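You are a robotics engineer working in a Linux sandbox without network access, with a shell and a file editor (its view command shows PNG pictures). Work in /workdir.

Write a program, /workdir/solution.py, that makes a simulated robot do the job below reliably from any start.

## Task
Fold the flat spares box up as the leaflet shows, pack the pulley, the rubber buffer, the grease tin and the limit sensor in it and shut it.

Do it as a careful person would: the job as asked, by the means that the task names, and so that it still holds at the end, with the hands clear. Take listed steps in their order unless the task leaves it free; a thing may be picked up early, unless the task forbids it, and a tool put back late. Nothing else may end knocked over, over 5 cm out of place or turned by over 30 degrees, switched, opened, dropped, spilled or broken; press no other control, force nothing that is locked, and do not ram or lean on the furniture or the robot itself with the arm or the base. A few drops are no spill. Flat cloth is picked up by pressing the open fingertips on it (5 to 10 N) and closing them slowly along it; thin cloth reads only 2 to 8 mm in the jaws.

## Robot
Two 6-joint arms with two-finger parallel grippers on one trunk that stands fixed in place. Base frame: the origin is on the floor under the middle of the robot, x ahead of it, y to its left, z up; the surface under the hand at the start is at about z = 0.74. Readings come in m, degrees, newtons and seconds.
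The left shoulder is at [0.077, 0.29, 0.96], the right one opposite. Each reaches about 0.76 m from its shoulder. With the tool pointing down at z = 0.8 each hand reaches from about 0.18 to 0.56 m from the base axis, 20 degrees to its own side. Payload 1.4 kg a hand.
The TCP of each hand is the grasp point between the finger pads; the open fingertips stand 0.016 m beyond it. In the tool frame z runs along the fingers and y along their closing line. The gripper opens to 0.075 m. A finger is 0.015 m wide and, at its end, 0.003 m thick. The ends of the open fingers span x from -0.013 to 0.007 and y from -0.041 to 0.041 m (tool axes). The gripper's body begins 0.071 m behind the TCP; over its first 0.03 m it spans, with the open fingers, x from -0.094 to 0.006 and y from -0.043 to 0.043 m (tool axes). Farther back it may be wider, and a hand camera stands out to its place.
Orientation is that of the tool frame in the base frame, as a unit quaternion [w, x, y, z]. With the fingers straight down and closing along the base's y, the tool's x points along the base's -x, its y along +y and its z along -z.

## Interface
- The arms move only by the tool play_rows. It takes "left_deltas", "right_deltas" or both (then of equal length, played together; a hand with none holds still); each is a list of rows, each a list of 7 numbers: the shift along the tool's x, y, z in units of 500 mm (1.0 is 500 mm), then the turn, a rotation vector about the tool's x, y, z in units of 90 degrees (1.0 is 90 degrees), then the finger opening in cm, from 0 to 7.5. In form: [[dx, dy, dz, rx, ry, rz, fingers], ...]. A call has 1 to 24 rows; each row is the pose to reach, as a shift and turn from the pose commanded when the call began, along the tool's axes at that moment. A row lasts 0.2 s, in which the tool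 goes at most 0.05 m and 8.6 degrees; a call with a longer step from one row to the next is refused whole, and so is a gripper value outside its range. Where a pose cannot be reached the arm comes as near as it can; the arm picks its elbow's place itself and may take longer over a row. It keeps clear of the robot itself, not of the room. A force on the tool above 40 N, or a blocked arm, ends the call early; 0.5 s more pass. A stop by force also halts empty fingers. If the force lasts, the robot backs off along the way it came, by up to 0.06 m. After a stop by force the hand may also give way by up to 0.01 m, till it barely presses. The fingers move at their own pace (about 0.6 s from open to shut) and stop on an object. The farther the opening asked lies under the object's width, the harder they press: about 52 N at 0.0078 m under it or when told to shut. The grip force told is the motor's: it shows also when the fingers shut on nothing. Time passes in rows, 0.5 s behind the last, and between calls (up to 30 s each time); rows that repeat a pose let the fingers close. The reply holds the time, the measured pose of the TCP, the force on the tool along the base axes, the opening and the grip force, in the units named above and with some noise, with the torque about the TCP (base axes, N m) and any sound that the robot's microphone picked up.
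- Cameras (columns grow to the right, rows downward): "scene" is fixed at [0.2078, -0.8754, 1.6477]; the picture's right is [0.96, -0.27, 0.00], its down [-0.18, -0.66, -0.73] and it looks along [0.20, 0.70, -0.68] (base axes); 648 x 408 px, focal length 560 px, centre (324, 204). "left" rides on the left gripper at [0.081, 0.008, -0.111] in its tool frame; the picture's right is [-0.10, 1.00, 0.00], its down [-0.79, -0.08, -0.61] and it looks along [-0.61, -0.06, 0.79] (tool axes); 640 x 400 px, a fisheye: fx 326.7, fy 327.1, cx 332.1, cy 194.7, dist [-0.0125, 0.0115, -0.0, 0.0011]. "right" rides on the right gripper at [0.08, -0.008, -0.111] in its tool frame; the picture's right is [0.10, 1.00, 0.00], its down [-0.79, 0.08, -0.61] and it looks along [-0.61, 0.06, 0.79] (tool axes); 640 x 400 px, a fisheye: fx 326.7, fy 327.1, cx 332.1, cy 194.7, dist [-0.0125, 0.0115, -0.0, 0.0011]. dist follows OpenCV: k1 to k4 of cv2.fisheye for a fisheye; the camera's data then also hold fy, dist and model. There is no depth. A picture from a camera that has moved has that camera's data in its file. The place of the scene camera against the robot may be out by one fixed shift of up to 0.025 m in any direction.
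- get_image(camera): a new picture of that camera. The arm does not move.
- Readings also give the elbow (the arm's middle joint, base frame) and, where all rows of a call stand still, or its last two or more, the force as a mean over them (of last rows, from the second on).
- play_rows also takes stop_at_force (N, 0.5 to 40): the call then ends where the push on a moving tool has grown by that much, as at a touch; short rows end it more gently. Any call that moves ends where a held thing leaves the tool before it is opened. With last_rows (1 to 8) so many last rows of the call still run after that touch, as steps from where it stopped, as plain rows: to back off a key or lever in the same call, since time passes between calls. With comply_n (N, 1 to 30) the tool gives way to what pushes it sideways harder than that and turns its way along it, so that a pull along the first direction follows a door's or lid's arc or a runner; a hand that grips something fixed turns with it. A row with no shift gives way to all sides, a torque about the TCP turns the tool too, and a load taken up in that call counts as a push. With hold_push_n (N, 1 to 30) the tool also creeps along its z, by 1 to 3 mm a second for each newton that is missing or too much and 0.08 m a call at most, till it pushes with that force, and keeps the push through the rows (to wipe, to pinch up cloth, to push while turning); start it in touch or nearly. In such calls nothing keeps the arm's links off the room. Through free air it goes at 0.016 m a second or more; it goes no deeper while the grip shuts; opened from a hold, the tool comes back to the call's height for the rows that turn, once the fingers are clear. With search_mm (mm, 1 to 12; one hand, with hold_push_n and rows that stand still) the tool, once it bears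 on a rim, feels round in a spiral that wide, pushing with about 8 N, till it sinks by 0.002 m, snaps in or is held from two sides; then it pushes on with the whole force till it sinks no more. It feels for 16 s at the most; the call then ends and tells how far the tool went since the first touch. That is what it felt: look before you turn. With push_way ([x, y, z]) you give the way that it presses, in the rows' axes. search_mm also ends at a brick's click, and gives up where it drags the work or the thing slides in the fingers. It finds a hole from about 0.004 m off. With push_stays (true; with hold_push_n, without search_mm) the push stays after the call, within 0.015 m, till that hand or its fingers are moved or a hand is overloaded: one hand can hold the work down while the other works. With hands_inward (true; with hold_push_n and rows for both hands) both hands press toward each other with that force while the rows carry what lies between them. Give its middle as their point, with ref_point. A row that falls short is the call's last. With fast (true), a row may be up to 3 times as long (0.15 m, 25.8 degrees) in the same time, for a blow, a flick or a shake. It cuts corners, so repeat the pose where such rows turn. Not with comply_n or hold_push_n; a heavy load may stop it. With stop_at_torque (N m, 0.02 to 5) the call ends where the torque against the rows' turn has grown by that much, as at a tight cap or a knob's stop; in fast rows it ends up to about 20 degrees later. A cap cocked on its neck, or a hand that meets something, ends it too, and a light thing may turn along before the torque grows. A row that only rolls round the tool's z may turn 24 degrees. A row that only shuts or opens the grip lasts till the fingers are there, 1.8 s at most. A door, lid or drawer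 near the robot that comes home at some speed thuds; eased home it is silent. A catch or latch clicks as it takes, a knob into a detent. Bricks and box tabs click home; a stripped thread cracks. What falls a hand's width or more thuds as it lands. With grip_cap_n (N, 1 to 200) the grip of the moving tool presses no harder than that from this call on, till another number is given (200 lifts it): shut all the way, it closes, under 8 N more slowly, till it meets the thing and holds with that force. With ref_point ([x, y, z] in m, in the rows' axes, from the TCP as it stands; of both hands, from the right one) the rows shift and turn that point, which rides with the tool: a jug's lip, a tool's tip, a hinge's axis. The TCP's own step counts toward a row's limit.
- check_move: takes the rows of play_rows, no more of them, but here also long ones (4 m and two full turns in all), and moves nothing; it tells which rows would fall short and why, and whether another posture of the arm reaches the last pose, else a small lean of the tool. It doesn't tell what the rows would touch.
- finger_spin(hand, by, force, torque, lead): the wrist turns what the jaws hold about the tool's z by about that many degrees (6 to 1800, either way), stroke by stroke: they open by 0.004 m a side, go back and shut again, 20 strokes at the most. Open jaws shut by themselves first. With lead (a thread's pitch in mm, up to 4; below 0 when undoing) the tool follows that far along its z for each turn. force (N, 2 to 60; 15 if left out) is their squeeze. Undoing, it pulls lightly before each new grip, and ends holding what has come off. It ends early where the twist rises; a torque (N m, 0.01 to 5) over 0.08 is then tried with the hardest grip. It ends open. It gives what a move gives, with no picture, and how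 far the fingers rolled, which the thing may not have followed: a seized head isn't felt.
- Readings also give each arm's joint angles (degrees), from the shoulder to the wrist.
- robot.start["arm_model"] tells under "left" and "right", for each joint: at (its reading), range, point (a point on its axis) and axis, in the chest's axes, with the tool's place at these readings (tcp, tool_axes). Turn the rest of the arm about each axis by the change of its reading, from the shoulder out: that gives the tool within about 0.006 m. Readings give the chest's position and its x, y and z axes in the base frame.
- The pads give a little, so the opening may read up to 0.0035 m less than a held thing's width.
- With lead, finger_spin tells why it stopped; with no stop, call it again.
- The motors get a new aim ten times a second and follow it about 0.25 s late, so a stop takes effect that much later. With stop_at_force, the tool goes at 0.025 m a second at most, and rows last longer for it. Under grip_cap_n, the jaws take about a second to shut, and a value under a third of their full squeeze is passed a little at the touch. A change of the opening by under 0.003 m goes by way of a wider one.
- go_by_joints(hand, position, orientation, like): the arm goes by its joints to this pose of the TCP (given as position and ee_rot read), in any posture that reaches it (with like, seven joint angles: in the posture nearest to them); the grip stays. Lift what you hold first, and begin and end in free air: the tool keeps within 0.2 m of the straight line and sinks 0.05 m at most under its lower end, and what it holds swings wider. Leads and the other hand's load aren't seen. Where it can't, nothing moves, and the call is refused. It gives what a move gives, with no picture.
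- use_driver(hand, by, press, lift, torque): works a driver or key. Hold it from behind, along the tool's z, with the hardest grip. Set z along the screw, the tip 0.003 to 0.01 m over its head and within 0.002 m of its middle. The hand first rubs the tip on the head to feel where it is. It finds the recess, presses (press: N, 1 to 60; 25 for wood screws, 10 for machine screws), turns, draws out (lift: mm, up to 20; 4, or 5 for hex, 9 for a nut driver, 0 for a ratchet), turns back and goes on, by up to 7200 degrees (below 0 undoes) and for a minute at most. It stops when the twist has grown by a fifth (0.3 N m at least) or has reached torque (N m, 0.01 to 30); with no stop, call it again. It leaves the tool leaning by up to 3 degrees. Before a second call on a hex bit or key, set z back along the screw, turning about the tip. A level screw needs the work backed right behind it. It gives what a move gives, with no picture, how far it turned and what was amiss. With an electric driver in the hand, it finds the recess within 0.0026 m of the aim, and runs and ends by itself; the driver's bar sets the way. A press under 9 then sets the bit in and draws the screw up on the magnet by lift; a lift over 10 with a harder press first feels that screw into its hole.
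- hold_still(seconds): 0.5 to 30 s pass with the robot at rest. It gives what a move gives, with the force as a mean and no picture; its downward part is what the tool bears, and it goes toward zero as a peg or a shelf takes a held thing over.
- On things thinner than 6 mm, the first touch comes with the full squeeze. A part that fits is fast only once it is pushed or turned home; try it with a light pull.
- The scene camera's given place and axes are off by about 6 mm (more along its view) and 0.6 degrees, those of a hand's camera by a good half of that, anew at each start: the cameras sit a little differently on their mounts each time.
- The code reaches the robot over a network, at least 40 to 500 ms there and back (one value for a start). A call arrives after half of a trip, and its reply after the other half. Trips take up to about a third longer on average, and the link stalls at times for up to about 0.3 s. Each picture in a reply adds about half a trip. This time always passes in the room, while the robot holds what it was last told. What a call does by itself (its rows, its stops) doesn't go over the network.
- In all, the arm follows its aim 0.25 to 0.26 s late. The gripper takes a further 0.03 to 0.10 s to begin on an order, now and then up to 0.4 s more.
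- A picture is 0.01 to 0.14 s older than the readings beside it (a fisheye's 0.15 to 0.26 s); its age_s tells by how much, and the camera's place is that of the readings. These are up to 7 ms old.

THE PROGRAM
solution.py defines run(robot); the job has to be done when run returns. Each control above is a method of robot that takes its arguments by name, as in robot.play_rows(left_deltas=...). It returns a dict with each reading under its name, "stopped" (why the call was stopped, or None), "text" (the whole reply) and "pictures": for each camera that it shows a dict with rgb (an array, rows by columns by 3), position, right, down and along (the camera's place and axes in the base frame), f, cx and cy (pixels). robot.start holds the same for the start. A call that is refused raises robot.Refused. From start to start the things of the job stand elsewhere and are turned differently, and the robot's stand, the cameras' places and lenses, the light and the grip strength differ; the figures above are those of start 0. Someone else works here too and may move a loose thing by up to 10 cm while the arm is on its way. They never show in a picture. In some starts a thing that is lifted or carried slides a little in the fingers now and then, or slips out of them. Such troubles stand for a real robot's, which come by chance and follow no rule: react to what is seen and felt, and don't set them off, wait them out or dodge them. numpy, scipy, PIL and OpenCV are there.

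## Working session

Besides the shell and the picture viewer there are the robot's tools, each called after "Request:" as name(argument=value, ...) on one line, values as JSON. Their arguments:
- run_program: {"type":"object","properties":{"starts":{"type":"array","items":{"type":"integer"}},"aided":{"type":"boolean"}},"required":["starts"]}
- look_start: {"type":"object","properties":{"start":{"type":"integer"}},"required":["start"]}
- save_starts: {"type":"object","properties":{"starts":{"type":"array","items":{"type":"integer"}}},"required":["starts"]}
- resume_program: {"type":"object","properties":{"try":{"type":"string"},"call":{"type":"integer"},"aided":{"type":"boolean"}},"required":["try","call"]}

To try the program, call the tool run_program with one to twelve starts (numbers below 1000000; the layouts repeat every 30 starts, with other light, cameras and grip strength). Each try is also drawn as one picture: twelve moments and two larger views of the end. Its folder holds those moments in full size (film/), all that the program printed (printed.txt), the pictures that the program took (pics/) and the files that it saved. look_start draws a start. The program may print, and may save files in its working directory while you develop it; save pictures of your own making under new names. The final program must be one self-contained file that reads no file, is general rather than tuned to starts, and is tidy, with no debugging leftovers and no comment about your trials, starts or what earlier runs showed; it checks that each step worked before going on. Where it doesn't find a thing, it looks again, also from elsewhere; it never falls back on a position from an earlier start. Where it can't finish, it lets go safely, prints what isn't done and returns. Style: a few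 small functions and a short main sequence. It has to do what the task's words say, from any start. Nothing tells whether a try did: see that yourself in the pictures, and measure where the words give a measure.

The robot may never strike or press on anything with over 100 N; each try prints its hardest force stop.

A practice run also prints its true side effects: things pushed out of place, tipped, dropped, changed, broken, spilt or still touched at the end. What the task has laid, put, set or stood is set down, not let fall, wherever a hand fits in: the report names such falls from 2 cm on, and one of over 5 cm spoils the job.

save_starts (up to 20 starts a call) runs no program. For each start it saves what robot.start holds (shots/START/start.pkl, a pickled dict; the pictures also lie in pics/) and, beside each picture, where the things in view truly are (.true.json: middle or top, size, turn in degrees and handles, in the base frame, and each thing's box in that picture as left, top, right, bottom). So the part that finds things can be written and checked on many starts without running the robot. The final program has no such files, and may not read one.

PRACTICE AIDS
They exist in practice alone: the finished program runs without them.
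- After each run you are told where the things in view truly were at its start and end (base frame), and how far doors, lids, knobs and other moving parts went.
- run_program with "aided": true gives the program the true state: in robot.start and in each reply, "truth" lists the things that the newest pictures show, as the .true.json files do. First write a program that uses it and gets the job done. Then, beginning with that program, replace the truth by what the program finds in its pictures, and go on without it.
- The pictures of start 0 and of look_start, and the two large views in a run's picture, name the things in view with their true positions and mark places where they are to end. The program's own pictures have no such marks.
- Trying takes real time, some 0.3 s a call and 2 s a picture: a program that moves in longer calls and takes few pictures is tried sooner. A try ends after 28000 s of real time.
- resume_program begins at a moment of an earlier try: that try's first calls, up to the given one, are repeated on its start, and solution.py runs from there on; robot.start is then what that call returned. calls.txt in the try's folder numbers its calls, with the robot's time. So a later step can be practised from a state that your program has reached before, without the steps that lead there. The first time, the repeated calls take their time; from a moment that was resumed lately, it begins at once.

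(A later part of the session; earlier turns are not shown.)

```bash
cd /workdir && cat src/f_fold.py
```

```text
# ---------------------------------------------------------------- holding and sliding the box

def drag_blank(bot, goal):
    """Slides the flat blank with the fingertips of both hands."""
    spots, start = {bot.left: (0, .11, CARD), bot.right: (0, -.15, CARD)}, bot.box.pose
    pulls = {arm: apply(goal, spot) - apply(start, spot) for arm, spot in spots.items()}
    pulls = {arm: 11 * pull / max(norm(pull), .012) for arm, pull in pulls.items()}

    def way(arm, share, pulling=True):
        pull = pulls[arm] * pulling * min(1, 17 / (norm(pulls[arm]) + 1e-6))
        return Way(pose(apply(between(start, goal, share), spots[arm])) @ DOWN, 0, pull - (14 + .45 * pull[0]) * UP, 2)

    bot.move({arm: [raised(arm.way, .02), raised(way(arm, 0), .04)] for arm in spots})
    bot.move({arm: [raised(way(arm, 0), -.001), way(arm, 0, False)] for arm in spots}, speed=.06)
    bot.move({arm: [way(arm, share) for share in np.linspace(0, 1, 6)] for arm in spots})
    for _ in range(2):
        for arm in spots:
            pulls[arm] += 200 * arm.lag() * (1 - UP)
        bot.move({arm: [way(arm, 1)] for arm in spots})
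    rest = {arm: Way(pose(-arm.lag() * (1 - UP)) @ arm.way.tip, 0, -7 * UP, 2) for arm in spots}
    bot.move({arm: [way, Way(way.tip, rows=2), raised(way, .09)] for arm, way in rest.items()})
    bot.box.state[:3], bot.station = (*goal[:2, 3], bearing(goal[:, 0])), goal
    for arm in spots:
        bot.look(arm)


def place_blank(bot):
    """Brings the blank square before the robot, with table all round it for the fingers."""
    goal = pose(nearest_room(bot.free & (GRID[..., 0] > .18), np.array([.352, .03]), .14, .12, .3, .195))
    clear_way(bot, goal)
    insist('the blank could not be slid into place', lambda: bot.box.lies_at(goal, .016), lambda: drag_blank(bot, goal))
    bot.station = goal


def hold_down(bot, arm, place, lean, force):
    def way():
        return Way(bot.box.pose @ shift(*place) @ rx(lean) @ DOWN, 0, -force * UP, 3)

    bot.go(arm, backed(way(), .07))
    bot.look(arm)
    bot.move({arm: [backed(way(), .02), raised(way(), -.001), raised(way(), -.001), way()]}, speed=.08)


def let_up(bot, arm):
    bot.move({arm: [Way(arm.way.tip, rows=2), backed(arm.way, .07)]}, settle=0)


def wall_grip(place, height, opening):
    return Way(place @ shift(0, .073, height) @ DOWN, opening)


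def slide_box(bot, goal):
    """Takes the box by its front wall and slides it; the left hand keeps hold."""
    arm = bot.left
    bot.go(arm, wall_grip(bot.box.pose, .08, .04))
    bot.look(arm)
    bot.move({arm: [wall_grip(bot.box.pose, .06, .04), wall_grip(bot.box.pose, .025, .04)]})
    bot.move({arm: [wall_grip(bot.box.pose, .025, 0)]}, settle=3, grip_cap_n=25)
    bot.move({arm: [wall_grip(goal, .025, 0)]}, speed=.1, settle=2)
    bot.box.state[:3], bot.station = (*goal[:2, 3], bearing(goal[:, 0])), goal


def release_wall(bot):
    free = Way(bot.left.way.tip, .04, rows=3)
    bot.hover(bot.left, [free, raised(free, .06)], grip_cap_n=200)
    bot.look(bot.left)


# ---------------------------------------------------------------- folding

# How a hand works on a panel: its place along the crease, its turn and roll, how far the edge is pried up, the
# crease's moment, how far the panel is bent, and the angles between which it has to come to rest.
Fold = namedtuple('Fold', 'along turn roll pried moment top least most')
FOLDS = {
    'inner wall': Fold(0, 0, 0, 54, 0, 0, 0, 0),
    'far side': Fold(-.044, 0, -17, 37, .2, 150, 62, 80),
    'near side': Fold(.044, 180, 17, 37, .2, 150, 62, 80),
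    'far wing': Fold(.038, 180, 24, 39, .26, 168, 84, 96),
    'near wing': Fold(-.038, 0, -24, 39, .26, 168, 84, 96),
    'flap': Fold(0, 180, 0, 39, .125, 110, 45, 65),
}


def fold_frame(box, name):
    return box.pose @ CREASES[name] @ shift(x=FOLDS[name].along)


def outer_finger(box, name, y, z, lead, opening):
    """The hand's pose with its outer fingertip at (y, z) from a crease, and lower than the inner one by `lead`."""
    fold = FOLDS[name]
    return fold_frame(box, name) @ shift(0, y, z) @ rx(-lead) @ shift(y=-opening / 2) @ ry(fold.roll) @ rz(fold.turn) @ DOWN


def over_panel(box, name):
    """From where the lifted edge of a panel shows against the table."""
    return Way(outer_finger(box, name, PANELS[name].length + .008, .05, 0, .06) @ shift(x=.035), .06)


def pry(bot, arm, name, lead):
    """Sets one fingertip against a flat panel's edge and the other on the card beyond its crease, pinches lightly and
    tips the edge up. Gives by how much the grip was wider than the panel."""
    box, fold, length = bot.box, FOLDS[name], PANELS[name].length
    frame, opening, corner = fold_frame(box, name), min(.075, length + .028), .005 * abs(sin(fold.roll))

    def way(gap, inward, down, rows=1):
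        return Way(outer_finger(box, name, length + gap, corner - CARD / 2, lead, opening), opening,
                   frame[:3, :3] @ (0, -inward, -down), rows)

    bot.hover(arm, [raised(way(.009, 0, 0), .015)], grip_cap_n=11)
    bot.braced(arm, [raised(way(.008, 0, 0), .001), way(0, 3, 1, 3), way(0, 3, 2), way(0, 2, 17, 2)], speed=.06)
    bot.move({arm: [arm.way._replace(grip=0, rows=1)]}, settle=2)
    width = arm.width
    if width > length - .008:
        pivot = frame @ shift(0, length - width - .001, CARD / 2)
        start = outer_finger(box, name, length, corner - CARD / 2, np.degrees(CARD / width), width)
        top = bearing((length * cos(fold.pried) + width - length, length * sin(fold.pried)))
        bot.braced(arm, [Way(pivot @ rx(angle) @ inv(pivot) @ start, 0, -14 * UP) for angle in np.linspace(0, top, 6)[1:]])
    free = Way(arm.way.tip, min(.075, arm.width + .014), rows=2)
    bot.hover(arm, [free._replace(force=.7 * arm.way.force, rows=1), free, raised(free, .025), over_panel(box, name)],
              grip_cap_n=200)
    bot.look(arm, {name: 8})
    return width - length


def lift_edge(bot, arm, name):
    """Pries until a fingertip fits under the edge."""
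    bot.go(arm, over_panel(bot.box, name))
    bot.look(arm, {name: bot.box[name]})
    leads = iter((5.5, 6.3, 5.5, 4.7, 7))
    insist(f'the edge of the {name} could not be lifted', lambda: bot.box[name] > (5 if name == 'inner wall' else 7.5),
           lambda: pry(bot, arm, name, next(leads)), 5)


def sweep(bot, arm, name):
    """Gets a fingertip under the lifted edge and bends the panel far past upright, since card springs back."""
    box, fold, length, start = bot.box, FOLDS[name], PANELS[name].length, bot.box[name]
    bite, opening = np.clip(length * sin(start), .003, .011), .05

    def at(y, z, lead, force=(0, 0, 0), rows=1):
        return Way(outer_finger(box, name, y, z, lead, opening), opening, fold_frame(box, name)[:3, :3] @ force, rows)

    def way(angle, back=0., up=0., push=1):
        outward, onward = rx(angle)[:3, 1], rx(angle)[:3, 2]
        moment = fold.moment * np.interp(angle, [0, 20, 90], [0, .65, .8]) * np.clip((angle - start) / 15, 0, 1)
        force = onward * moment / length - outward * np.interp(angle, [20, 50, 80], [6, 4, 0])
        return at(length * cos(angle) + CARD / 2 * sin(angle) + back,
                  length * sin(angle) - np.interp(angle, [start, max(60, start + 1)], [bite, .012]) + up,
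                  np.interp(angle, [60, 120], [8, 3]), force * push)

    bot.hover(arm, [way(start, .007, .025, 0)])
    bot.braced(arm, [way(start, .007, -.001, 0), way(start, 0, -.001, 0), way(start, 0, -.001)._replace(rows=2)], speed=.06)
    bot.braced(arm, [way(angle) for angle in np.linspace(start, 90, 11)[1:]])
    if fold.top < 120:
        bot.braced(arm, [way(97), way(fold.top - 6)], settle=2)
        bot.braced(arm, [way(90, push=0), way(70, push=0), way(55, .006, .035, 0)])
    else:
        y, z, push = -.6 * length, .52 * length, .83 * fold.moment / length
        ways = [at(-.3 * length, .66 * length, 4, (0, -1.3 * push, -1), 2)]
        for _ in range(3):
            bot.braced(arm, ways + [at(y, z, 3, (0, -push, -3), 2)])
            lag = (inv(fold_frame(box, name)) @ arm.tip())[1, 3] + opening / 2 - y
            ways, push = [], push + np.clip(300 * lag, -3, 3)
            if lag < .004:
                break
        low = y * np.tan(np.radians(fold.top)) + CARD / 2
        bot.braced(arm, [at(y, z, 3, (0, -push, -3), 2), at(y, low, 3, (0, -.6 * push, -9), 4)], settle=2)
        bot.braced(arm, [at(y, z, 3, rows=3), at(0, .7 * length, 5, rows=2), at(.012, length + .025, 5)])
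    bot.look(arm, {name: (fold.least + fold.most) / 2})


def raise_panel(bot, arm, name):
    def act():
        if bot.box[name] < 40:
            lift_edge(bot, arm, name)
        sweep(bot, arm, name)

    insist(f'the {name} is not up', lambda: bot.box[name] > FOLDS[name].least, act, 4)


def fold_sides(bot):
    """The inner wall's edge is pried up first, while there is still room for the hand."""
    place_blank(bot)
    if bot.box['inner wall'] < 5:
        hold_down(bot, bot.right, (0, -.16, CARD), 15, 14)
        lift_edge(bot, bot.left, 'inner wall')
        let_up(bot, bot.right)
    hold_down(bot, bot.right, (-.008, -.052, CARD), 21, 20)
    for name in ('far side', 'near side'):
        raise_panel(bot, bot.left, name)
    let_up(bot, bot.right)


def push_ear(bot, arm, name):
    """Takes an ear round with the closed fingers; its side gives way a little."""
    box, side, start = bot.box, PANELS[name].parent, bot.box[name]
    far, front = 1 if 'far' in name else -1, 1 if 'front' in name else -1

    def way(angle, back=0., up=0., push=1):
        ear = box.crease(name, {side: np.interp(angle, [30, 110], [box[side], 88])}) @ rx(angle)
        tip = pose(apply(ear, (far * .002, .036, -.0063 - back)) + up * UP, box.pose[:3, :3]) @ rx(-10 * front) @ rz(20 * front)
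        return Way(tip @ DOWN, 0, ear[:3, 2] * push * np.clip((angle - start) / 20, 0, 1))

    bot.go(arm, way(start, .018, .05, 0))
    bot.look(arm, {side: box[side]})
    bot.move({arm: [way(start, .018, 0, 0)] + [way(angle) for angle in np.linspace(start, 138, 11)]}, speed=.1, settle=2)
    bot.hover(arm, [way(angle, push=0) for angle in (120, 105, 90)] + [way(90, .004, .06, 0)], speed=.1)
    bot.look(arm, {name: 70, side: box[side] - 3})


def fold_ears(bot):
    def fold_pair(arm, end):
        for name in (f'far {end} ear', f'near {end} ear'):
            insist(f'the {name} is not in', lambda: bot.box[name] > 52, lambda: push_ear(bot, arm, name))

    place_blank(bot)
    bot.park(bot.right)
    hold_down(bot, bot.left, (0, .055, CARD), -18, 14)
    fold_pair(bot.right, 'back')
    let_up(bot, bot.left)
    bot.go(bot.left, Way(bot.box.pose @ shift(.09, .12, .09) @ rx(-10) @ DOWN))
    hold_down(bot, bot.right, (0, -.03, CARD), 15, 18)
    fold_pair(bot.left, 'front')


def wall_edge(wall, roll):
    """The inner wall's edge and the way it folds, in the frame of the front wall's crease; `roll` is over both upper creases."""
    inner = rx(wall) @ shift(y=.0471) @ rx(roll / 2) @ shift(y=.0069) @ rx(roll / 2)
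    return apply(inner, (0, .0458, -CARD / 2)), inner[:3, 2]


def raise_front_wall(bot):
    """Curls the front wall up from its free edge."""
    box, arm, opening = bot.box, bot.left, .025

    def way(wall, roll, back=0., up=0., push=1):
        frame, (edge, onward), slope = box.crease('front wall'), wall_edge(wall, roll), wall + roll
        bite = np.clip(wall_edge(*start)[0][2], .003, .011)
        force = onward * np.interp(roll - start[1], [0, 25], [0, 2.4]) - rx(slope)[:3, 1] * np.interp(slope, [40, 100, 130], [4, 2, 0])
        tip = pose(edge - bite * rx(max(slope, 70))[:3, 1] + (0, back, up)) @ rx(-np.interp(slope, [60, 150], [20, 8]))
        return Way(frame @ tip @ shift(y=-opening / 2) @ DOWN, opening, frame[:3, :3] @ force * push)

    start = box['front wall'], 2 * box['inner wall']
    bot.go(arm, way(*start, .02, .05, 0))
    bot.look(arm, {'inner wall': box['inner wall']})
    start = box['front wall'], 2 * box['inner wall']
    bot.braced(arm, [way(*start, .012, .02, 0), way(*start, .012, -.001, 0), way(*start, 0, -.001, 0),
                     way(*start, 0, -.001)._replace(rows=2)], speed=.06)
    curl = [(start[0] + 1, start[1] + 8), (3, 32), (5, 45), (7, 60), (10, 75), (15, 90), (25, 100), (40, 102), (55, 100)]
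    bot.braced(arm, [way(*angles) for angles in curl if sum(angles) > sum(start)], speed=.1)
    bot.braced(arm, [way(*angles, push=0) for angles in ((50, 80), (40, 60), (30, 45))] + [way(25, 40, .02, .04, 0)])
    bot.look(arm, {'front wall': 25, 'inner wall': 22})


def pinch_side(bot, name):
    """The right hand sets a side upright and holds it. Gives the way points to let go by."""
    arm, far = bot.right, 1 if 'far' in name else -1

    def way(out, height, opening, rows=1):
        return Way(bot.box.pose @ shift(far * (.0715 + out), -.05, height) @ ry(-2 * far) @ rx(22) @ rz(90) @ DOWN, opening, rows=rows)

    bot.go(arm, way(.006, .075, .045))
    bot.move({arm: [way(.006, .022, .045)]}, speed=.1)
    bot.move({arm: [way(0, .022, 0, 3)]}, settle=2, grip_cap_n=25)
    return [way(.003, .022, .04, 2), way(.003, .075, .04)]


def roll_inner_wall(bot):
    """Stands the front wall up, rolls the inner wall over the ears and pinches the two together."""
    box, arm = bot.box, bot.left
    frame, start = box.crease('front wall'), (box['front wall'], 2 * box['inner wall'])

    def way(wall, roll, lean, opening=None, back=0., up=0., push=1., rows=1):
        (edge, onward), slope = wall_edge(wall, roll), wall + roll
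        finger = edge - .011 * rx(max(slope, 75))[:3, 1] + (0, np.interp(slope, [120, 180], [.003, 0]) + back, up)
        opening = opening or (CARD / 2 - finger[1]) / cos(lean)
        force = onward * push * np.interp(slope, [50, 80, 120, 160, 200, 230], [0, 1.2, 1.5, 2.8, 2.8, 0])
        return Way(frame @ pose(finger) @ rx(-lean) @ shift(y=opening / 2) @ DOWN, opening, frame[:3, :3] @ force, rows)

    def astride(opening, height, rows=2):
        return Way(frame @ shift(0, (CARD - opening) / 2, height - CARD / 2) @ DOWN, opening, rows=rows)

    bot.go(arm, way(*start, 25, .06, .025, .03, 0))
    bot.braced(arm, [way(*start, 25, .06, .015, 0, 0)] + [way(*angles, 25, .055) for angles in np.linspace(start, (78, 65), 5)], speed=.08)
    bot.braced(arm, [way(82, 78, 24, .05, push=1.4), way(86, 88, 22, .045, push=2, rows=2)], speed=.06)
    let_up(bot, bot.right)
    bot.move({bot.right: pinch_side(bot, 'far side')}, grip_cap_n=200)
    release = pinch_side(bot, 'near side')
    bot.move({arm: [way(90, roll, lean, rows=2) for roll, lean in ((95, 21), (105, 18), (120, 13), (135, 7))]
              + [astride(.034, .012), astride(.034, .003)]}, speed=.06)
    bot.move({arm: [astride(.011, .003, 4), Way(astride(.011, .003).tip)]}, settle=2, grip_cap_n=30)
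    bot.move({bot.right: release, arm: [astride(.011, .003)._replace(grip=.03), astride(.03, .08)]}, grip_cap_n=200)
    bot.park(bot.right)
    bot.look(arm, {'front wall': 90, 'inner wall': 90, **{name: 90 for name in PANELS if 'side' in name or 'front ear' in name}})


def seat_tabs(bot):
    """Presses on the wall's top till the tabs click into their slots."""
    top = Way(bot.box.pose @ shift(0, .07, .051) @ rz(-90) @ DOWN)
    bot.go(bot.left, raised(top, .025))
    bot.move({bot.left: [top] + [Way(top.tip, 0, -force * UP, 3) for force in (6, 14, 22)]}, speed=.06)
    bot.hover(bot.left, [top._replace(rows=2), raised(top, .05)])
    bot.look(bot.left)


def fold_front(bot):
    box = bot.box
    insist('the front wall is not up', lambda: box['front wall'] + 2 * box['inner wall'] > 50, lambda: raise_front_wall(bot))
    roll_inner_wall(bot)
    seat_tabs(bot)


def fold_lid_flaps(bot):
    """The tuck flap is bent less than the wings: its spring against the front wall is what keeps the lid shut."""
    slide_box(bot, pose(nearest_room(bot.free & (GRID[..., 0] > .2), np.array([bot.box['x'], .11]), .125, .1, .3, .095)))
    release_wall(bot)
    hold_down(bot, bot.left, (0, -.15, CARD), -30, 18)
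    for name in ('far wing', 'near wing', 'flap'):
        raise_panel(bot, bot.right, name)
    let_up(bot, bot.left)
    bot.park(bot.right)


def crease_back_ear(bot, name):
    """Now that the sides are fast, bends a back ear right over so that it stays square."""
    box, arm, start = bot.box, bot.right, bot.box[name]

    def way(angle, back=0., up=0., push=1):
        ear = box.crease(name) @ rx(angle)
        place = apply(ear, (0, .04, -CARD / 2 - np.interp(angle, [90, 170], [.004, .008]) - back)) + up * UP
        return Way(pose(place, box.pose[:3, :3]) @ rx(22) @ ry(-22 if 'far' in name else 0) @ DOWN, 0,
                   ear[:3, 2] * push * np.interp(angle, [start, 150, 170], [0, 1.2, 2.5]))

    bot.go(arm, way(start, .015, .05, 0))
    bot.look(arm)
    bot.move({arm: [way(start, .015, 0, 0)] + [way(angle) for angle in np.linspace(start, 174, 9)]}, speed=.1, settle=2)
    bot.hover(arm, [way(angle, push=0) for angle in (153, 131, 110)] + [way(110, .004, .05, 0)], speed=.1)
    bot.look(arm, {name: 90})


def ready_to_pack(bot):
    slide_box(bot, pose(nearest_room(bot.free, np.array([.335, 0]), .08, .08, .28, .1)))
    for name in ('far back ear', 'near back ear'):
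        crease_back_ear(bot, name)
    bot.park(bot.right)
    release_wall(bot)
```

```bash
cd /workdir && cat src/b_see.py src/c_parts.py
```

```text
# ---------------------------------------------------------------- seeing

TABLE_COLOUR = np.array([.82, 1, .905])
# The outline of an open finger in the tool's frame: (y, z) along its outer edge and (x, z) along its inner one.
FINGER_OUTER = np.array([(3.4, 14), (4.1, 10), (4.9, 4), (6.5, -2), (7, -8), (9.1, -14), (12.5, -22), (15.8, -30),
                         (19.1, -38)]) / 1000
FINGER_INNER = np.array([(-4.1, 14), (-5.5, 10), (-10.6, 4), (-17.9, -2), (-25.1, -10), (-29.4, -18), (-33.1, -26),
                         (-38, -34)]) / 1000


def pixels(image, uv):
    """The image's values at these places; zero outside it."""
    places = np.float32(uv).reshape(len(uv), -1, 2)
    return cv2.remap(image, places, None, cv2.INTER_LINEAR).reshape(uv.shape[:-1] + image.shape[2:])


def across(tangents):
    return tangents[:, ::-1] * [1, -1] / (norm(tangents, axis=1)[:, None] + 1e-9)


class View:
    """A hand camera's picture, with the posture that it was taken in."""

    def __init__(self, arm, picture):
        self.arm, self.lens, self.q, self.width, self.weight = arm, picture, arm.q, arm.width, arm.weight(arm.q)
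        self.rgb = cv2.GaussianBlur(np.float32(picture['rgb']), (0, 0), .8)
        table = self.rgb[self.rgb[..., 0] < .9 * self.rgb[..., 1] - 3]
        if len(table) > 3000:
            self.rgb *= TABLE_COLOUR / np.median(table / table[:, 1:2], 0)
        red, green, blue = cv2.split(self.rgb)
        self.hue = (red - green) / (red + green + 20)
        is_card = (self.hue > .04) & (self.hue < .2) & (blue > .5 * green)
        self.card = np.float32(is_card) - (self.hue < -.045)        # 1 on card, -1 on the table, else 0

    def camera(self):
        return self.arm.hand(self.q, self.weight) @ CAMERAS[self.arm.name] @ twist(self.arm.errors[SEAT])

    def project(self, points, camera=None):
        x, y, z = np.moveaxis(apply(inv(self.camera() if camera is None else camera), points), -1, 0)
        radius = np.hypot(x, y) + 1e-9
        angle = np.minimum(np.arctan2(radius, z), 1.8)
        scale = angle * np.polyval([*self.lens['dist'][::-1], 1], angle ** 2) / radius
        return np.stack([self.lens['cx'] + self.lens['f'] * scale * x, self.lens['cy'] + self.lens['fy'] * scale * y], -1)

    def silhouette(self, outlines):
        mask = np.zeros(self.card.shape, np.uint8)
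        for face in np.int32(outlines * 8):
            for polygon in np.split(face, np.flatnonzero(np.diff(OWNERS)) + 1):
                cv2.fillPoly(mask, [polygon], 1, shift=3)
        return mask

    def overlap(self, points):
        """The pixels of card, less those of table, that a box with these outline points would cover."""
        return self.card[self.silhouette(self.project(points)) > 0].sum()

    def contour(self, box):
        """The model's outer contour: points of the blank, their panels, their pixels and the normals there."""
        outlines = self.project(box.place(FACES))
        mask = self.silhouette(outlines)
        tangents = self.project(box.place(POINTS + .004 * TANGENTS)) - outlines[0]
        index = np.tile(np.flatnonzero(norm(tangents, axis=1) > 1.5), 2)
        normals = across(tangents[index]) * np.repeat([1, -1], len(index) // 2)[:, None]
        face = (outlines[:, index] * normals).sum(2).argmax(0)
        uv = outlines[face, index]
        if not len(uv):
            return uv, uv, uv, uv
        outer = ~pixels(mask, uv[:, None] + normals[:, None] * np.c_[[2.5, 5, 9]]).any(1)
        outer &= (uv > 4).all(1) & (uv < np.array(mask.shape[::-1]) - 5).all(1)
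        return FACES[face, index][outer], OWNERS[index][outer], uv[outer], normals[outer]


def find_edges(image, sides, uv, normals, reach):
    """How far along each normal the image falls off, with `sides` positive before and negative after; NaN if nowhere."""
    offsets = np.arange(-reach - 3, reach + 3.1, .5)
    lines = uv[:, None] + normals[:, None] * offsets[:, None]
    values, signs = pixels(image, lines), pixels(sides, lines)
    fall = values[:, 4:-8] - values[:, 8:-4]
    score = fall * (signs[:, :-12] > .5) * (signs[:, 12:] < -.5) * np.exp(-.5 * (offsets[6:-6] / reach) ** 2)
    best = score.argmax(1)
    near = np.take_along_axis(fall, np.clip(best[:, None] + np.arange(-3, 4), 0, fall.shape[1] - 1), 1)
    near = np.maximum(near - .5 * near.max(1, keepdims=True), 1e-9)
    return np.where(score.max(1) > .03, offsets[6:-6][best] + near @ np.arange(-1.5, 2, .5) / near.sum(1), np.nan)


class Tracker:
    """A Kalman filter over the errors of both arms and the state of the box."""
    ARMS = {'left': slice(0, 30), 'right': slice(30, 60)}
    BOX = slice(60, None)

    def __init__(self):
        self.state = np.zeros(60 + len(STATE))
        self.spread = np.diag(np.r_[ARM_DOUBT, ARM_DOUBT, np.ones(len(STATE))] ** 2)
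        self.box, self.postures = Box(self.state[self.BOX]), dict.fromkeys(self.ARMS, 0)

    def doubt_box(self, place, angles):
        """Drops what is known of the box but its present estimate."""
        self.spread[self.BOX] = self.spread[:, self.BOX] = 0
        self.spread[self.BOX, self.BOX] = np.diag(np.r_[place, place, 400 * place, angles] ** 2)

    def doubt_posture(self, view):
        """The local part of an arm's errors fades as its joints turn."""
        name = view.arm.name
        local, kept = np.arange(60)[self.ARMS[name]][LOCAL], np.exp(-.1 - norm(view.q - self.postures[name]))
        self.postures[name] = view.q
        self.state[local] *= kept
        self.spread[local] *= kept
        self.spread[:, local] *= kept
        self.spread[local, local] += (1 - kept ** 2) * ARM_DOUBT[LOCAL] ** 2

    def update(self, predict, normals, offsets, prior, noise):
        """One robust Gauss-Newton step toward the edges found. Gives the state's covariance after it."""
        found = np.isfinite(offsets)
        now, doubts = predict(), np.sqrt(np.diag(self.spread))
        slopes = np.zeros((found.sum(), len(self.state)))
        for i, step in enumerate(doubts * .01):
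            self.state[i] += step
            slopes[:, i] = ((predict() - now) * normals).sum(1)[found] / step
            self.state[i] -= step
        offsets = misfit = offsets[found]
        misfit, offsets = misfit * .3, offsets + slopes @ (self.state - prior)
        for _ in range(4):
            weighted = slopes.T / (noise ** 2 + (2 * misfit) ** 2)
            spread = np.linalg.solve(np.eye(len(prior)) + self.spread @ weighted @ slopes, self.spread)
            self.state[:] = prior + spread @ weighted @ offsets
            misfit = offsets - slopes @ (self.state - prior)
        return (spread + spread.T) / 2

    def seat_camera(self, view):
        """Finds how the camera sits on the hand from the outline of the open fingers."""
        half, points, tangents, outward = view.width / 2, [], [], []
        for side in (1, -1):
            outer = [(.006, side * (half + y), z) for y, z in FINGER_OUTER]
            inner = [(x, side * half, z) for x, z in FINGER_INNER]
            points += outer + inner
            tangents += [*np.gradient(outer, axis=0), *np.gradient(inner, axis=0)]
            outward += [(0, side * .001, 0)] * len(outer) + [(-.001, 0, 0)] * len(inner)

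        def predict(aside=0):
            return view.project(np.add(points, aside), CAMERAS[view.arm.name] @ twist(view.arm.errors[SEAT]))

        normals = across(predict(np.array(tangents) * .1) - predict())
        normals *= np.sign(((predict(outward) - predict()) * normals).sum(1))[:, None]
        dark, prior = -np.log(view.rgb.max(2) + 8), self.state.copy()
        sides = np.sign(dark - cv2.blur(dark, (11, 11)))
        for reach in (14, 8, 4, 2):
            offsets = find_edges(dark / 4, sides, predict(), normals, reach)
            spread = self.update(predict, normals, offsets, prior, max(1, reach / 3))
        self.spread = spread

    def follow(self, view, reaches=(20, 10, 5, 3)):
        """Fits the model to the edges between card and table. Gives the share of its contour that then agrees."""
        prior, spread = self.state.copy(), self.spread
        for reach in reaches:
            points, owners, uv, normals = view.contour(self.box)
            if len(uv) < 10:
                return 0
            offsets = find_edges(view.hue, view.card, uv, normals, reach)
            spread = self.update(lambda: view.project(self.box.place(points, owners)), normals, offsets, prior,
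                                 max(1.2, reach / 3))
        self.spread = spread
        return self.agreement(view)

    def agreement(self, view):
        _, _, uv, normals = view.contour(self.box)
        if not len(uv):
            return 0
        inside, outside = (pixels(view.card, uv + normals * step) for step in (-2.5, 2.5))
        right, wrong = ((inside > .5) & (outside < -.5)).sum(), ((inside < -.5) | (outside > .5)).sum()
        return right / (right + wrong + 2)

    def scan(self, views, name, values, pull=0.):
        """Sets one figure of the box to the value at which it best covers the card; `pull` favours the present one."""
        present, scores = self.box[name], []
        for value in values:
            self.box[name] = value
            points = self.box.place(FACES)
            scores.append(sum(view.overlap(points) for view in views) - pull * abs(value - present))
        self.box[name] = values[np.argmax(scores)]
        return max(scores)

    def search(self, views, scale=1.):
        """Shifts and turns the box to where it best covers the card."""
        for step in scale * np.array([.04, .015, .015, .005]):
            for name, unit in (('y', 1), ('x', 1), ('heading', 300)):
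                score = self.scan(views, name, self.box[name] + step * unit * np.arange(-3, 4))
        return score

    def calibrate(self, views):
        """Finds the flat blank and fits the arms' errors to all views of it. Tells whether they agree."""
        tries, before = [], (self.state.copy(), self.spread.copy())
        for heading in range(-180, 180, 60):
            self.box.state[:3] = .35 - .06 * sin(heading), .06 * cos(heading), heading
            tries.append((self.search(views[:4]), *self.box.state[:3]))
        self.box.state[:3] = max(tries)[1:]
        self.doubt_box(.03, np.full(len(STATE) - 3, .3))
        for view in sorted(views, key=lambda view: -view.overlap(self.box.place(FACES))):
            self.doubt_posture(view)
            self.follow(view, (40, 20, 10, 5, 3))
        if np.median([self.agreement(view) for view in views]) > .8:
            return True
        self.state[:], self.spread = before
        return False

    def recover(self, views):
        """Finds the box again after it may have been moved or bent. Tells whether the views then agree."""
        start, tries = self.box.state.copy(), []
        for turn in (0, -30, 30):
            self.box.state[:] = start
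            self.box['heading'] += turn
            tries.append((self.search(views), *self.box.state[:3]))
        self.box.state[:3] = max(tries)[1:]
        for _ in range(2):
            for name in STATE[3:]:
                self.scan(views, name, np.arange(0, 96, 5.), 6)
            self.search(views, .2)
        self.doubt_box(.01, [8 if self.box[name] > 3 else 3 for name in STATE[3:]])
        for view in views:
            self.doubt_posture(view)
            self.follow(view, (12, 6, 3))
        return np.median([self.agreement(view) for view in views]) > .75

    def track(self, view, moved):
        """Follows the box into a new view, searching more widely as long as it doesn't agree."""
        self.doubt_posture(view)
        self.doubt_box(.004, [10 if name in moved else 3 if self.box[name] > 5 else .7 for name in STATE[3:]])
        state, spread = self.state.copy(), self.spread
        for scale in (0, .3, 1):
            if scale:
                self.search([view], scale)
            self.follow(view, (16, 8))
            for name in moved:
                self.scan([view], name, self.box[name] + np.arange(-90, 40, 3)[::-1].clip(-self.box[name]), 12)
            self.state[:60], self.spread = state[:60], spread
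            if self.follow(view, (8, 4, 3)) > .75:
                return True
            self.state[:], self.spread = state, spread
        return False


# ---------------------------------------------------------------- the parts and the table

# Length and width of its coloured part, the heights between which that lies, and its colour test on the logarithms
# of red and blue against green and on the brightness against the table's.
Part = namedtuple('Part', 'length width foot top test')
PARTS = {
    'grease tin': Part(.041, .04, .012, .018, lambda red, blue, light: (blue < -.5) & (red < .5)),
    'limit sensor': Part(.045, .023, 0, .017, lambda red, blue, light: (red > .5) & (blue > -.25)),
    'rubber buffer': Part(.035, .033, 0, .014, lambda red, blue, light: (light < .55) & (abs(red) < .25)),
    'pulley': Part(.038, .035, 0, .018, lambda red, blue, light: (light > .55) & (abs(red) < .12) & (blue > -.07)),
}
Sighting = namedtuple('Sighting', 'score place heading')

CELL = .002
GRID = np.stack(np.meshgrid(np.arange(.06, .8, CELL), np.arange(-.56, .56, CELL), [TABLE], indexing='ij'), -1)[:, :, 0]


def distances(place):
    return norm(GRID[..., :2] - place[:2], axis=2)


def blobs(mask):
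    """The patches of a mask, without its pinholes and thin lines."""
    mask = cv2.morphologyEx(np.uint8(mask), cv2.MORPH_CLOSE, np.ones((3, 3), np.uint8))
    cv2.fillPoly(mask, cv2.findContours(mask, cv2.RETR_EXTERNAL, cv2.CHAIN_APPROX_SIMPLE)[0], 1)
    mask = cv2.morphologyEx(mask, cv2.MORPH_OPEN, cv2.getStructuringElement(cv2.MORPH_ELLIPSE, (9, 9)))
    count, labels = cv2.connectedComponents(mask)
    return (labels == label for label in range(1, count))


def footprint(cells, smear):
    """Width, length and heading of the thing that covers these cells when its height smears it along a vector."""
    cells, way = cells - cells.mean(0), smear / (norm(smear) + 1e-9)
    cells = cells - np.outer(cells @ way, way) * min(.9, .9 * norm(smear) / (4 * (cells @ way).std()))
    spans, directions = np.linalg.eigh(np.cov(cells.T))
    return *(4 * np.sqrt(spans)), bearing(directions[:, 1])


def ring(image, place, inner, outer):
    radii = distances(place)
    return image[(radii > inner) & (radii < outer)].mean()


def sightings(view, name):
    """The patches in a view that look like this part, scored by size, surroundings and nearness."""
    part, found, eye = PARTS[name], [], view.camera()[:3, 3]
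    uv = view.project(GRID + (part.foot + part.top) / 2 * UP)
    red, green, blue = cv2.split(pixels(view.rgb, uv) + 4)
    ground = np.float32(abs(pixels(view.card, uv)) > .5)
    light = green * cv2.blur(ground, (61, 61)) / (cv2.blur(green * ground, (61, 61)) + 1e-3)
    for blob in blobs(part.test(np.log(red / green), np.log(blue / green), light) & (green > 4.5)):
        place = GRID[blob].mean(0)
        smear = (place - eye)[:2] / (eye[2] - TABLE) * (part.top - part.foot)
        width, length, heading = footprint(GRID[blob][:, :2], smear)
        misfit = max(abs(np.log([width / part.width, length / part.length])))
        if misfit > .25 or norm(place - eye) > .52:
            continue
        radius, top = (part.length + norm(smear)) / 2, place[:2] + smear / 2
        around = ring(ground, place, radius + .006, radius + .013)
        dark_hub = ring(light, top, .0035, .007) < .78 * ring(light, top, .01, .014)
        if around > .5 and not (name == 'pulley' and dark_hub):     # that would be a guide roller
            found.append(Sighting(around - 2 * misfit - norm(place - eye), place, heading))
    return found


def free_table(views, box, parts):
    """The cells of the table that hold nothing but the blank and its parts."""
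    seen = np.array([pixels(view.card, view.project(GRID)) for view in views])
    square = np.ones((9, 9), np.uint8)
    green = cv2.morphologyEx(np.uint8((seen < -.5).any(0)), cv2.MORPH_OPEN, square)
    table = cv2.fillConvexPoly(np.zeros_like(green), cv2.convexHull(cv2.findNonZero(green)), 1)
    ours = covered(box, box.pose, .012) | np.any([distances(part.place) < .045 for part in parts.values()], 0)
    return table & cv2.morphologyEx(green | ours, cv2.MORPH_CLOSE, square)


def covered(box, place, margin):
    """The cells within a margin of the box if it lay at this place."""
    points = apply(place @ inv(box.pose), box.place(POINTS))
    cells = np.int32((points - GRID[0, 0])[:, 1::-1] / CELL + .5)
    outside = cv2.fillConvexPoly(np.ones(GRID.shape[:2], np.uint8), cv2.convexHull(cells), 0)
    return cv2.distanceTransform(outside, cv2.DIST_L2, 5) * CELL <= margin


def nearest_room(free, wish, near, far, right, left):
    """The place nearest to the one wished for that has this much free table on its four sides."""
    near, far, right, left = (int(length / CELL) for length in (near, far, right, left))
    room = cv2.erode(np.uint8(free), np.ones((near + far + 1, right + left + 1), np.uint8), anchor=(right, near),
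                     borderValue=0)
    if not room.any():
        raise Mishap('there is no room on the table')
    return GRID[room > 0][distances(wish)[room > 0].argmin()]
```

```bash
cd /workdir && cat src/d_work.py src/e_carry.py src/g_shut.py
```

```text
# ---------------------------------------------------------------- moving and looking

class Worker:
    """Both arms with their cameras, and what is known of the box, the parts and the table."""

    def __init__(self, robot):
        self.robot, self.tracker = robot, Tracker()
        self.left, self.right = self.arms = [Arm(name, robot.start, self.tracker.state[errors])
                                             for name, errors in Tracker.ARMS.items()]
        self.box, self.parts, self.packed, self.sounds = self.tracker.box, {}, set(), ''
        self.free = self.station = None      # the free table, and where the box was last put

    def note(self, reply):
        for arm in self.arms:
            arm.read(reply)
        self.sounds += reply['text']
        return reply

    def move(self, plans, speed=.2, settle=1, **options):
        """Takes the arms through their way points together."""
        paths = {arm: arm.rows(ways, speed) for arm, ways in plans.items()}
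        length = max(map(len, paths.values())) + settle
        done = shortfalls = 0
        while done < length:
            parts = {arm: (path + path[-1:] * length)[done:min(done + 24, length)] for arm, path in paths.items()}
            deltas = {arm.name + '_deltas': [arm.delta(*row) for row in part] for arm, part in parts.items()}
            reply = self.note(self.robot.play_rows(**deltas, **options))
            short = re.search(r'out of reach[^:]*: row (\d+)', reply['text'])
            played = int(short[1]) if short else min(24, length - done)
            done, shortfalls = done + played, shortfalls + bool(short)
            for arm, part in parts.items():
                arm.commanded = part[played - 1][0]
                arm.in_step &= arm.name + ' hand out of reach' not in reply['text']
            if reply['stopped'] or shortfalls > 2:
                for arm in self.arms:
                    arm.commanded, arm.way, arm.in_step = arm.reading, Way(arm.tip(), arm.way.grip), False
                raise Mishap('a move was stopped')

    def hover(self, arm, ways, **options):
        """A move that ends in free air. Rows are relative, so after a stop or a shortfall the pose is given in full."""
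        self.move({arm: ways}, **options)
        if not arm.in_step:
            T, q = arm.command(ways[-1].tip, np.zeros(3), arm.q)
            x, y, z, w = Rotation.from_matrix(T[:3, :3]).as_quat()
            try:
                self.note(self.robot.go_by_joints(hand=arm.name, position=T[:3, 3].tolist(), orientation=[w, x, y, z],
                                                  like=np.insert(np.degrees(q), 2, 0).tolist()))
            except self.robot.Refused:
                return
            arm.commanded, arm.way, arm.in_step = T, ways[-1], True

    def go(self, arm, way, height=.075, **options):
        """To a way point in free air; a long way leads over everything lower than `height`."""
        ways = []
        if norm((arm.way.tip - way.tip)[:2, 3]) > .04:
            ways = [raised(end, TABLE + height - end.tip[2, 3]) for end in (arm.way, way) if end.tip[2, 3] < TABLE + height]
        self.hover(arm, ways + [way], **options)

    def park(self, arm):
        self.go(arm, Way(shift(.32, arm.side * .24, TABLE + .12) @ DOWN, arm.way.grip))

    def braced(self, arm, ways, **options):
        """One hand works while the other, which holds the box down, pushes back."""
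        holder = self.left if arm is self.right else self.right
        held = holder.way
        return self.move({arm: ways, holder: [Way(held.tip, held.grip, held.force * UP - .7 * way.force * (1 - UP), way.rows)
                                              for way in ways]}, **options)

    def view(self, arm):
        return View(arm, self.robot.get_image(camera=arm.name)['pictures'][arm.name])

    def look(self, arm, expected=()):
        """Brings the model up to date with a new picture; `expected` gives the angles that were just changed."""
        for name in expected:
            self.box[name] = expected[name]
        if not self.tracker.track(self.view(arm), expected) or not self.box.lies_at(self.station, .03):
            raise Mishap('the box is not where it should be')


def raised(way, height):
    return Way(shift(z=height) @ way.tip, way.grip)


def backed(way, length):
    """The way point drawn back along the fingers."""
    return Way(way.tip @ shift(z=-length), way.grip)


def insist(what, done, act, tries=3):
    """Acts until a check holds."""
    for _ in range(tries):
        if done():
            return
        act()
    if not done():
        raise Mishap(what)


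# Where the left hand looks from, mirrored for the right: x, y, height, heading, lean.
VIEWPOINTS = [(.24, .16, .22, 0, -3), (.36, .15, .22, 0, 5), (.47, .18, .19, 0, 24), (.38, .16, .14, -65, 5)]


def leaning(place, heading, lean):
    """The hand's pose with the fingers leaning toward a heading."""
    return pose(place) @ rz(heading) @ ry(-lean) @ DOWN


def look_around(bot, viewpoints):
    views = []
    for x, y, height, heading, lean in viewpoints:
        bot.move({arm: [raised(arm.way, max(0, TABLE + .13 - arm.way.tip[2, 3])),
                        Way(leaning((x, arm.side * y, TABLE + height), arm.side * heading, lean), .075)] for arm in bot.arms})
        views += [bot.view(arm) for arm in bot.arms]
    return views


def find_parts(bot, views, names):
    """Notes where these parts are; looks from more places for those that it misses."""
    for x, y in ((.42, .13), (.44, .3), (.53, .14), (.54, .28), (None, None)):
        found = {name: [seen for view in views for seen in sightings(view, name)] for name in names}
        bot.parts.update({name: max(seen, key=lambda s: s.score) for name, seen in found.items() if seen})
        names = [name for name in names if not found[name]]
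        if not names:
            return
        if x:
            views = look_around(bot, [(x, y, .15, 0, 200 * (x - .39))])
    raise Mishap('not found: ' + ', '.join(names))


def survey(bot):
    """Calibrates the arms on the flat blank, and finds the parts and the free table."""
    views = look_around(bot, VIEWPOINTS)
    for view in views[2:6]:
        bot.tracker.seat_camera(view)
    if not bot.tracker.calibrate(views):
        views = look_around(bot, [(x + .03, y + .08, *rest) for x, y, *rest in VIEWPOINTS])
        if not bot.tracker.calibrate(views):
            raise Mishap('the flat box was not found')
    find_parts(bot, views, PARTS)
    bot.free = free_table(views, bot.box, bot.parts)


# ---------------------------------------------------------------- carrying the parts

SLOTS = [(.027, -.026), (.027, .026), (-.025, -.026), (-.025, .026)]


def grasp_tip(place, heading, lean):
    """The fingertips round a part that stands at this place."""
    return leaning(place + .009 * UP, heading, lean) @ shift(z=.006 / cos(lean) - .004 * sin(lean))


def choose_grasp(bot, name):
    """The arm, heading, lean and finger opening with which a part is reached most upright."""
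    _, place, lying = bot.parts[name]
    for lean in range(5, 55, 5):
        for arm in sorted(bot.arms, key=lambda arm: norm(place - arm.points[0])):
            heading, width = bearing(place - arm.points[0]), PARTS[name].width
            if name == 'limit sensor':
                quarters = round((heading - lying) / 90)
                heading, width = lying + 90 * quarters, .044 if quarters % 2 else .024
            if all(arm.reaches(shift(z=height) @ grasp_tip(place, heading, lean - 5)) for height in (0, .06)):
                return arm, heading, lean, width + .02
    raise Mishap(f'the {name} is out of reach')


def pick_up(bot, name):
    """Looks at a part from close by and grips it. Gives the grasp, or None."""
    arm, heading, lean, opening = choose_grasp(bot, name)
    place = bot.parts[name].place
    bot.park(bot.left if arm is bot.right else bot.right)
    bot.go(arm, raised(Way(grasp_tip(place, heading, lean) @ shift(z=-.03), .075), .025))
    seen = sightings(bot.view(arm), name)
    if not seen:
        find_parts(bot, look_around(bot, VIEWPOINTS[1:3]), [name])
        return None
    bot.parts[name] = min(seen, key=lambda s: norm(s.place - place))
    if norm(bot.parts[name].place - place) > .015:
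        return None
    if name == 'limit sensor':
        heading += (bot.parts[name].heading - heading + 45) % 90 - 45
    grasp = Way(grasp_tip(bot.parts[name].place, heading, lean), opening)
    bot.move({arm: [raised(grasp, .028), grasp]}, speed=.1)
    bot.move({arm: [Way(grasp.tip)]}, settle=3, grip_cap_n=20)
    if arm.width > .012:
        return arm, heading, lean
    bot.hover(arm, [grasp, raised(grasp, .06)], grip_cap_n=200)


def carry(bot, name, destination, height):
    """One go at taking a part to the pose that `destination` gives for its hand's heading. Tells whether it is there."""
    grasp = pick_up(bot, name)
    if not grasp:
        return False
    arm, heading, lean = grasp
    place, heading = destination(arm, heading)
    width, down = arm.width, Way(grasp_tip(place + .001 * UP, heading, max(min(lean, 10), lean - 18)))
    over = raised(down, TABLE + height - place[2])
    bot.move({arm: [raised(arm.way, height), over]})
    held = arm.width > .012
    if held:
        bot.move({arm: [down]}, speed=.1, settle=2)
        held = arm.width > .012
    free = Way(arm.way.tip, width + .01, rows=3)
    bot.hover(arm, [free, Way(over.tip, free.grip) if held else raised(free, .03)], grip_cap_n=200)
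    bot.parts[name] = bot.parts[name]._replace(place=place)
    if not held:
        find_parts(bot, look_around(bot, VIEWPOINTS[1:3]), [name])
    return held


def clear_way(bot, goal):
    """Moves the parts that lie where the blank is to be slid and worked on."""
    path = [between(bot.box.pose, goal, share) for share in np.linspace(0, 1, 6)[1:]]
    needed = np.any([covered(bot.box, place, .02) for place in path], 0) | covered(bot.box, goal, .042)
    for name in PARTS:
        if needed[distances(bot.parts[name].place) < CELL].any():
            room = bot.free & ~needed
            for other in set(PARTS) - {name}:
                room &= distances(bot.parts[other].place) > .05
            place = nearest_room(room, bot.parts[name].place, .008, .03, .02, .02)
            if not any(carry(bot, name, lambda arm, _: (place, bearing(place - arm.points[0])), .028) for _ in range(5)):
                raise Mishap(f'the {name} could not be moved out of the way')


def pack(bot):
    """The parts that need the most lean take the far slots."""
    order = sorted(set(PARTS) - bot.packed, key=lambda name: -choose_grasp(bot, name)[2])
    for name, slot in zip(order, SLOTS[len(bot.packed):]):
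        def destination(*_):
            return apply(bot.box.pose, (*slot, CARD)), bot.box['heading']

        if not any(carry(bot, name, destination, .06) for _ in range(6)):
            raise Mishap(f'the {name} is not packed')
        bot.packed.add(name)


# ---------------------------------------------------------------- shutting the lid

def lid_frame(back, lid):
    """The lid in the frame of the back wall's crease."""
    return rx(back) @ shift(y=.0471) @ rx(lid)


def lift_lid(bot):
    """Lifts the lid by its flap and lowers it again, so that it stays a little off the table."""
    box, arm = bot.box, bot.right

    def way(back, lid, tilt, opening=0., pull=0, rows=1):
        frame = box.crease('back wall')
        tip = pose(apply(lid_frame(back, lid), (0, .143, 0))) @ rx(tilt) @ shift(z=.02) @ rz(180) @ DOWN
        return Way(frame @ tip, opening, (frame @ rx(back))[:3, 1] * pull, rows)

    bot.go(arm, raised(way(box['back wall'], box['lid'], 0, .04), .045))
    bot.look(arm)
    start = box['back wall'], box['lid'], 0
    bot.move({arm: [raised(way(*start, .04), .025), way(*start, .04)]})
    bot.move({arm: [way(*start)]}, settle=3, grip_cap_n=20)
    bot.move({arm: [way(*angles, pull=1) for angles in ((8, 2, 10), (18, 4, 20), (28, 6, 26), (38, 8, 26), (48, 10, 22))]
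              + [way(34, 8, 25), way(20, 4, 20)]}, speed=.1)
    bot.hover(arm, [way(16, 3, 15, .06, rows=3), raised(way(16, 3, 10, .06), .05)], grip_cap_n=200)
    bot.look(arm, {'back wall': 12})


def on_lid(box, slope, reach, opening=.02, force=(0, 0, 0), rows=1, lean=42, back=89):
    """The right hand's outer finger on the sloping lid, `reach` from its crease."""
    finger = apply(lid_frame(back, 180 - slope - back), (0, reach, -CARD / 2))
    tip = box.crease('back wall') @ pose(finger) @ rx(-lean) @ shift(y=-opening / 2) @ rz(180) @ DOWN
    return Way(tip, opening, box.pose[:3, :3] @ force, rows)


def on_flap(box, slope, angle, reach=.024, out=0., push=0., rows=1):
    """The left hand's closed fingers on the outside of the flap."""
    crease = box.crease('back wall')
    flap = crease @ lid_frame(89, 91 - slope) @ shift(y=.143) @ rx(angle)
    place = apply(flap, (0, reach, -CARD / 2 - .0035 * abs(sin(angle - slope - 38)) - out))
    return Way(pose(place, crease[:3, :3]) @ rx(38) @ rz(180) @ DOWN, 0, flap[:3, 2] * push, rows)


def swing_lid(bot):
    """Takes the back wall and the lid over with a finger under the lid's end, then holds the lid near its crease."""
    box, arm = bot.box, bot.right
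    frame, start = box.crease('back wall'), (box['back wall'], box['lid'])

    def way(back, lid, away=0., bite=.032, push=.8):
        panel = lid_frame(back, lid)
        finger = apply(panel, (0, .143, -CARD / 2)) + (0, away, 0) - bite * rx(max(back + lid, 50))[:3, 1]
        return Way(frame @ pose(finger) @ rx(-40) @ shift(y=-.0375) @ rz(180) @ DOWN, .075, (frame @ panel)[:3, 2] * push)

    bot.hover(arm, [way(*start, .04, -.03, 0), way(*start, .016, .03, 0)])
    arc = [(start[0] + 8, start[1] + 2), (45, 5), (60, 7), (77, 9), (88, 16), (90, 26), (90, 38), (90, 48)]
    bot.move({arm: [way(*angles) for angles in arc]}, speed=.1)
    bot.move({arm: [on_lid(box, 35, .108, .04, lean=45, back=90), on_lid(box, 30, .105, lean=45, back=90),
                    on_lid(box, 30, .055)]}, speed=.08)


def tuck_flap(bot):
    """The left hand bends the flap in behind the front wall while the right one presses the lid down."""
    box, left, right = bot.box, bot.left, bot.right

    def lid(slope, push, press, rows, back=89):
        return on_lid(box, slope, .055, force=(0, push, -press), rows=rows, back=back)

    wall = left.way.tip
    bot.hover(left, [Way(wall, rows=2), Way(shift(0, .01, .004) @ wall), Way(shift(0, .045, .02) @ wall)])
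    bot.move({right: [lid(19, 0, 2, 3)]}, speed=.06)
    bot.look(left, {'back wall': 89, 'lid': 70})
    bot.hover(left, [on_flap(box, 19, 57, out=.025)])
    bot.move({left: [on_flap(box, 19, angle, push=push) for angle, push in ((57, 0), (75, 1.4), (95, 3), (112, 4.2))],
              right: [lid(19, 0, 2, 4), lid(19, 3, 4, 4)]}, speed=.04, settle=2)
    bot.move({left: [on_flap(box, 9, 109, .017, push=5, rows=6)], right: [lid(9, 4, 9, 6)]}, speed=.04, settle=2)
    flap = left.way.tip
    bot.move({left: [Way(shift(0, .012, .004) @ flap, rows=2), Way(shift(0, .06, .04) @ flap)], right: [lid(8, 1, 4, 3)]}, speed=.06)
    bot.move({right: [lid(0, 3, 9, 4, 90)]}, speed=.06, settle=2)
    bot.hover(right, [raised(right.way, .07)], speed=.05)
    bot.look(left, {'back wall': 88, 'lid': 93, 'flap': 85})


def shut(bot):
    box = bot.box
    bot.park(bot.right)
    hold_down(bot, bot.left, (0, .072, .0497), -46, 9)
    insist('the lid could not be lifted', lambda: box['back wall'] + box['lid'] > 7, lambda: lift_lid(bot))
    swing_lid(bot)
    tuck_flap(bot)


# ---------------------------------------------------------------- the job

def let_go(bot):
    """Eases off, opens a little and takes both hands up and aside."""
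    bot.move({arm: [Way(arm.way.tip, arm.way.grip, rows=3)] for arm in bot.arms})
    free = {arm: Way(shift(z=.004) @ arm.way.tip, min(.075, arm.width + .008), rows=2) for arm in bot.arms}
    bot.move({arm: [way, raised(way, .06)] for arm, way in free.items()}, grip_cap_n=200)
    for arm in bot.arms:
        bot.park(arm)


STEPS = [survey, fold_sides, fold_ears, fold_front, fold_lid_flaps, ready_to_pack, pack, shut]


def start_over(bot):
    """Lets go and looks how things stand."""
    let_go(bot)
    if bot.free is not None:
        views = look_around(bot, VIEWPOINTS[:3])
        if not bot.tracker.recover(views):
            raise Mishap('the box was lost from sight')
        bot.station = bot.box.pose
        find_parts(bot, views, set(PARTS) - bot.packed)


def carry_out(bot, step):
    """Each step goes by the state that it finds, so after a mishap it is begun anew. Gives the last mishap, if all tries fail."""
    for attempt in range(6):
        try:
            if attempt:
                start_over(bot)
            return step(bot)
        except (Mishap, bot.robot.Refused) as mishap:
            trouble = mishap
    return trouble


def run(robot):
    bot = Worker(robot)
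    for number, step in enumerate(STEPS):
        trouble = carry_out(bot, step)
        if trouble:
            print(f'Stopped: {trouble}. Not done:', ', '.join(left.__name__.replace('_', ' ') for left in STEPS[number:]))
            break
    let_go(bot)
```

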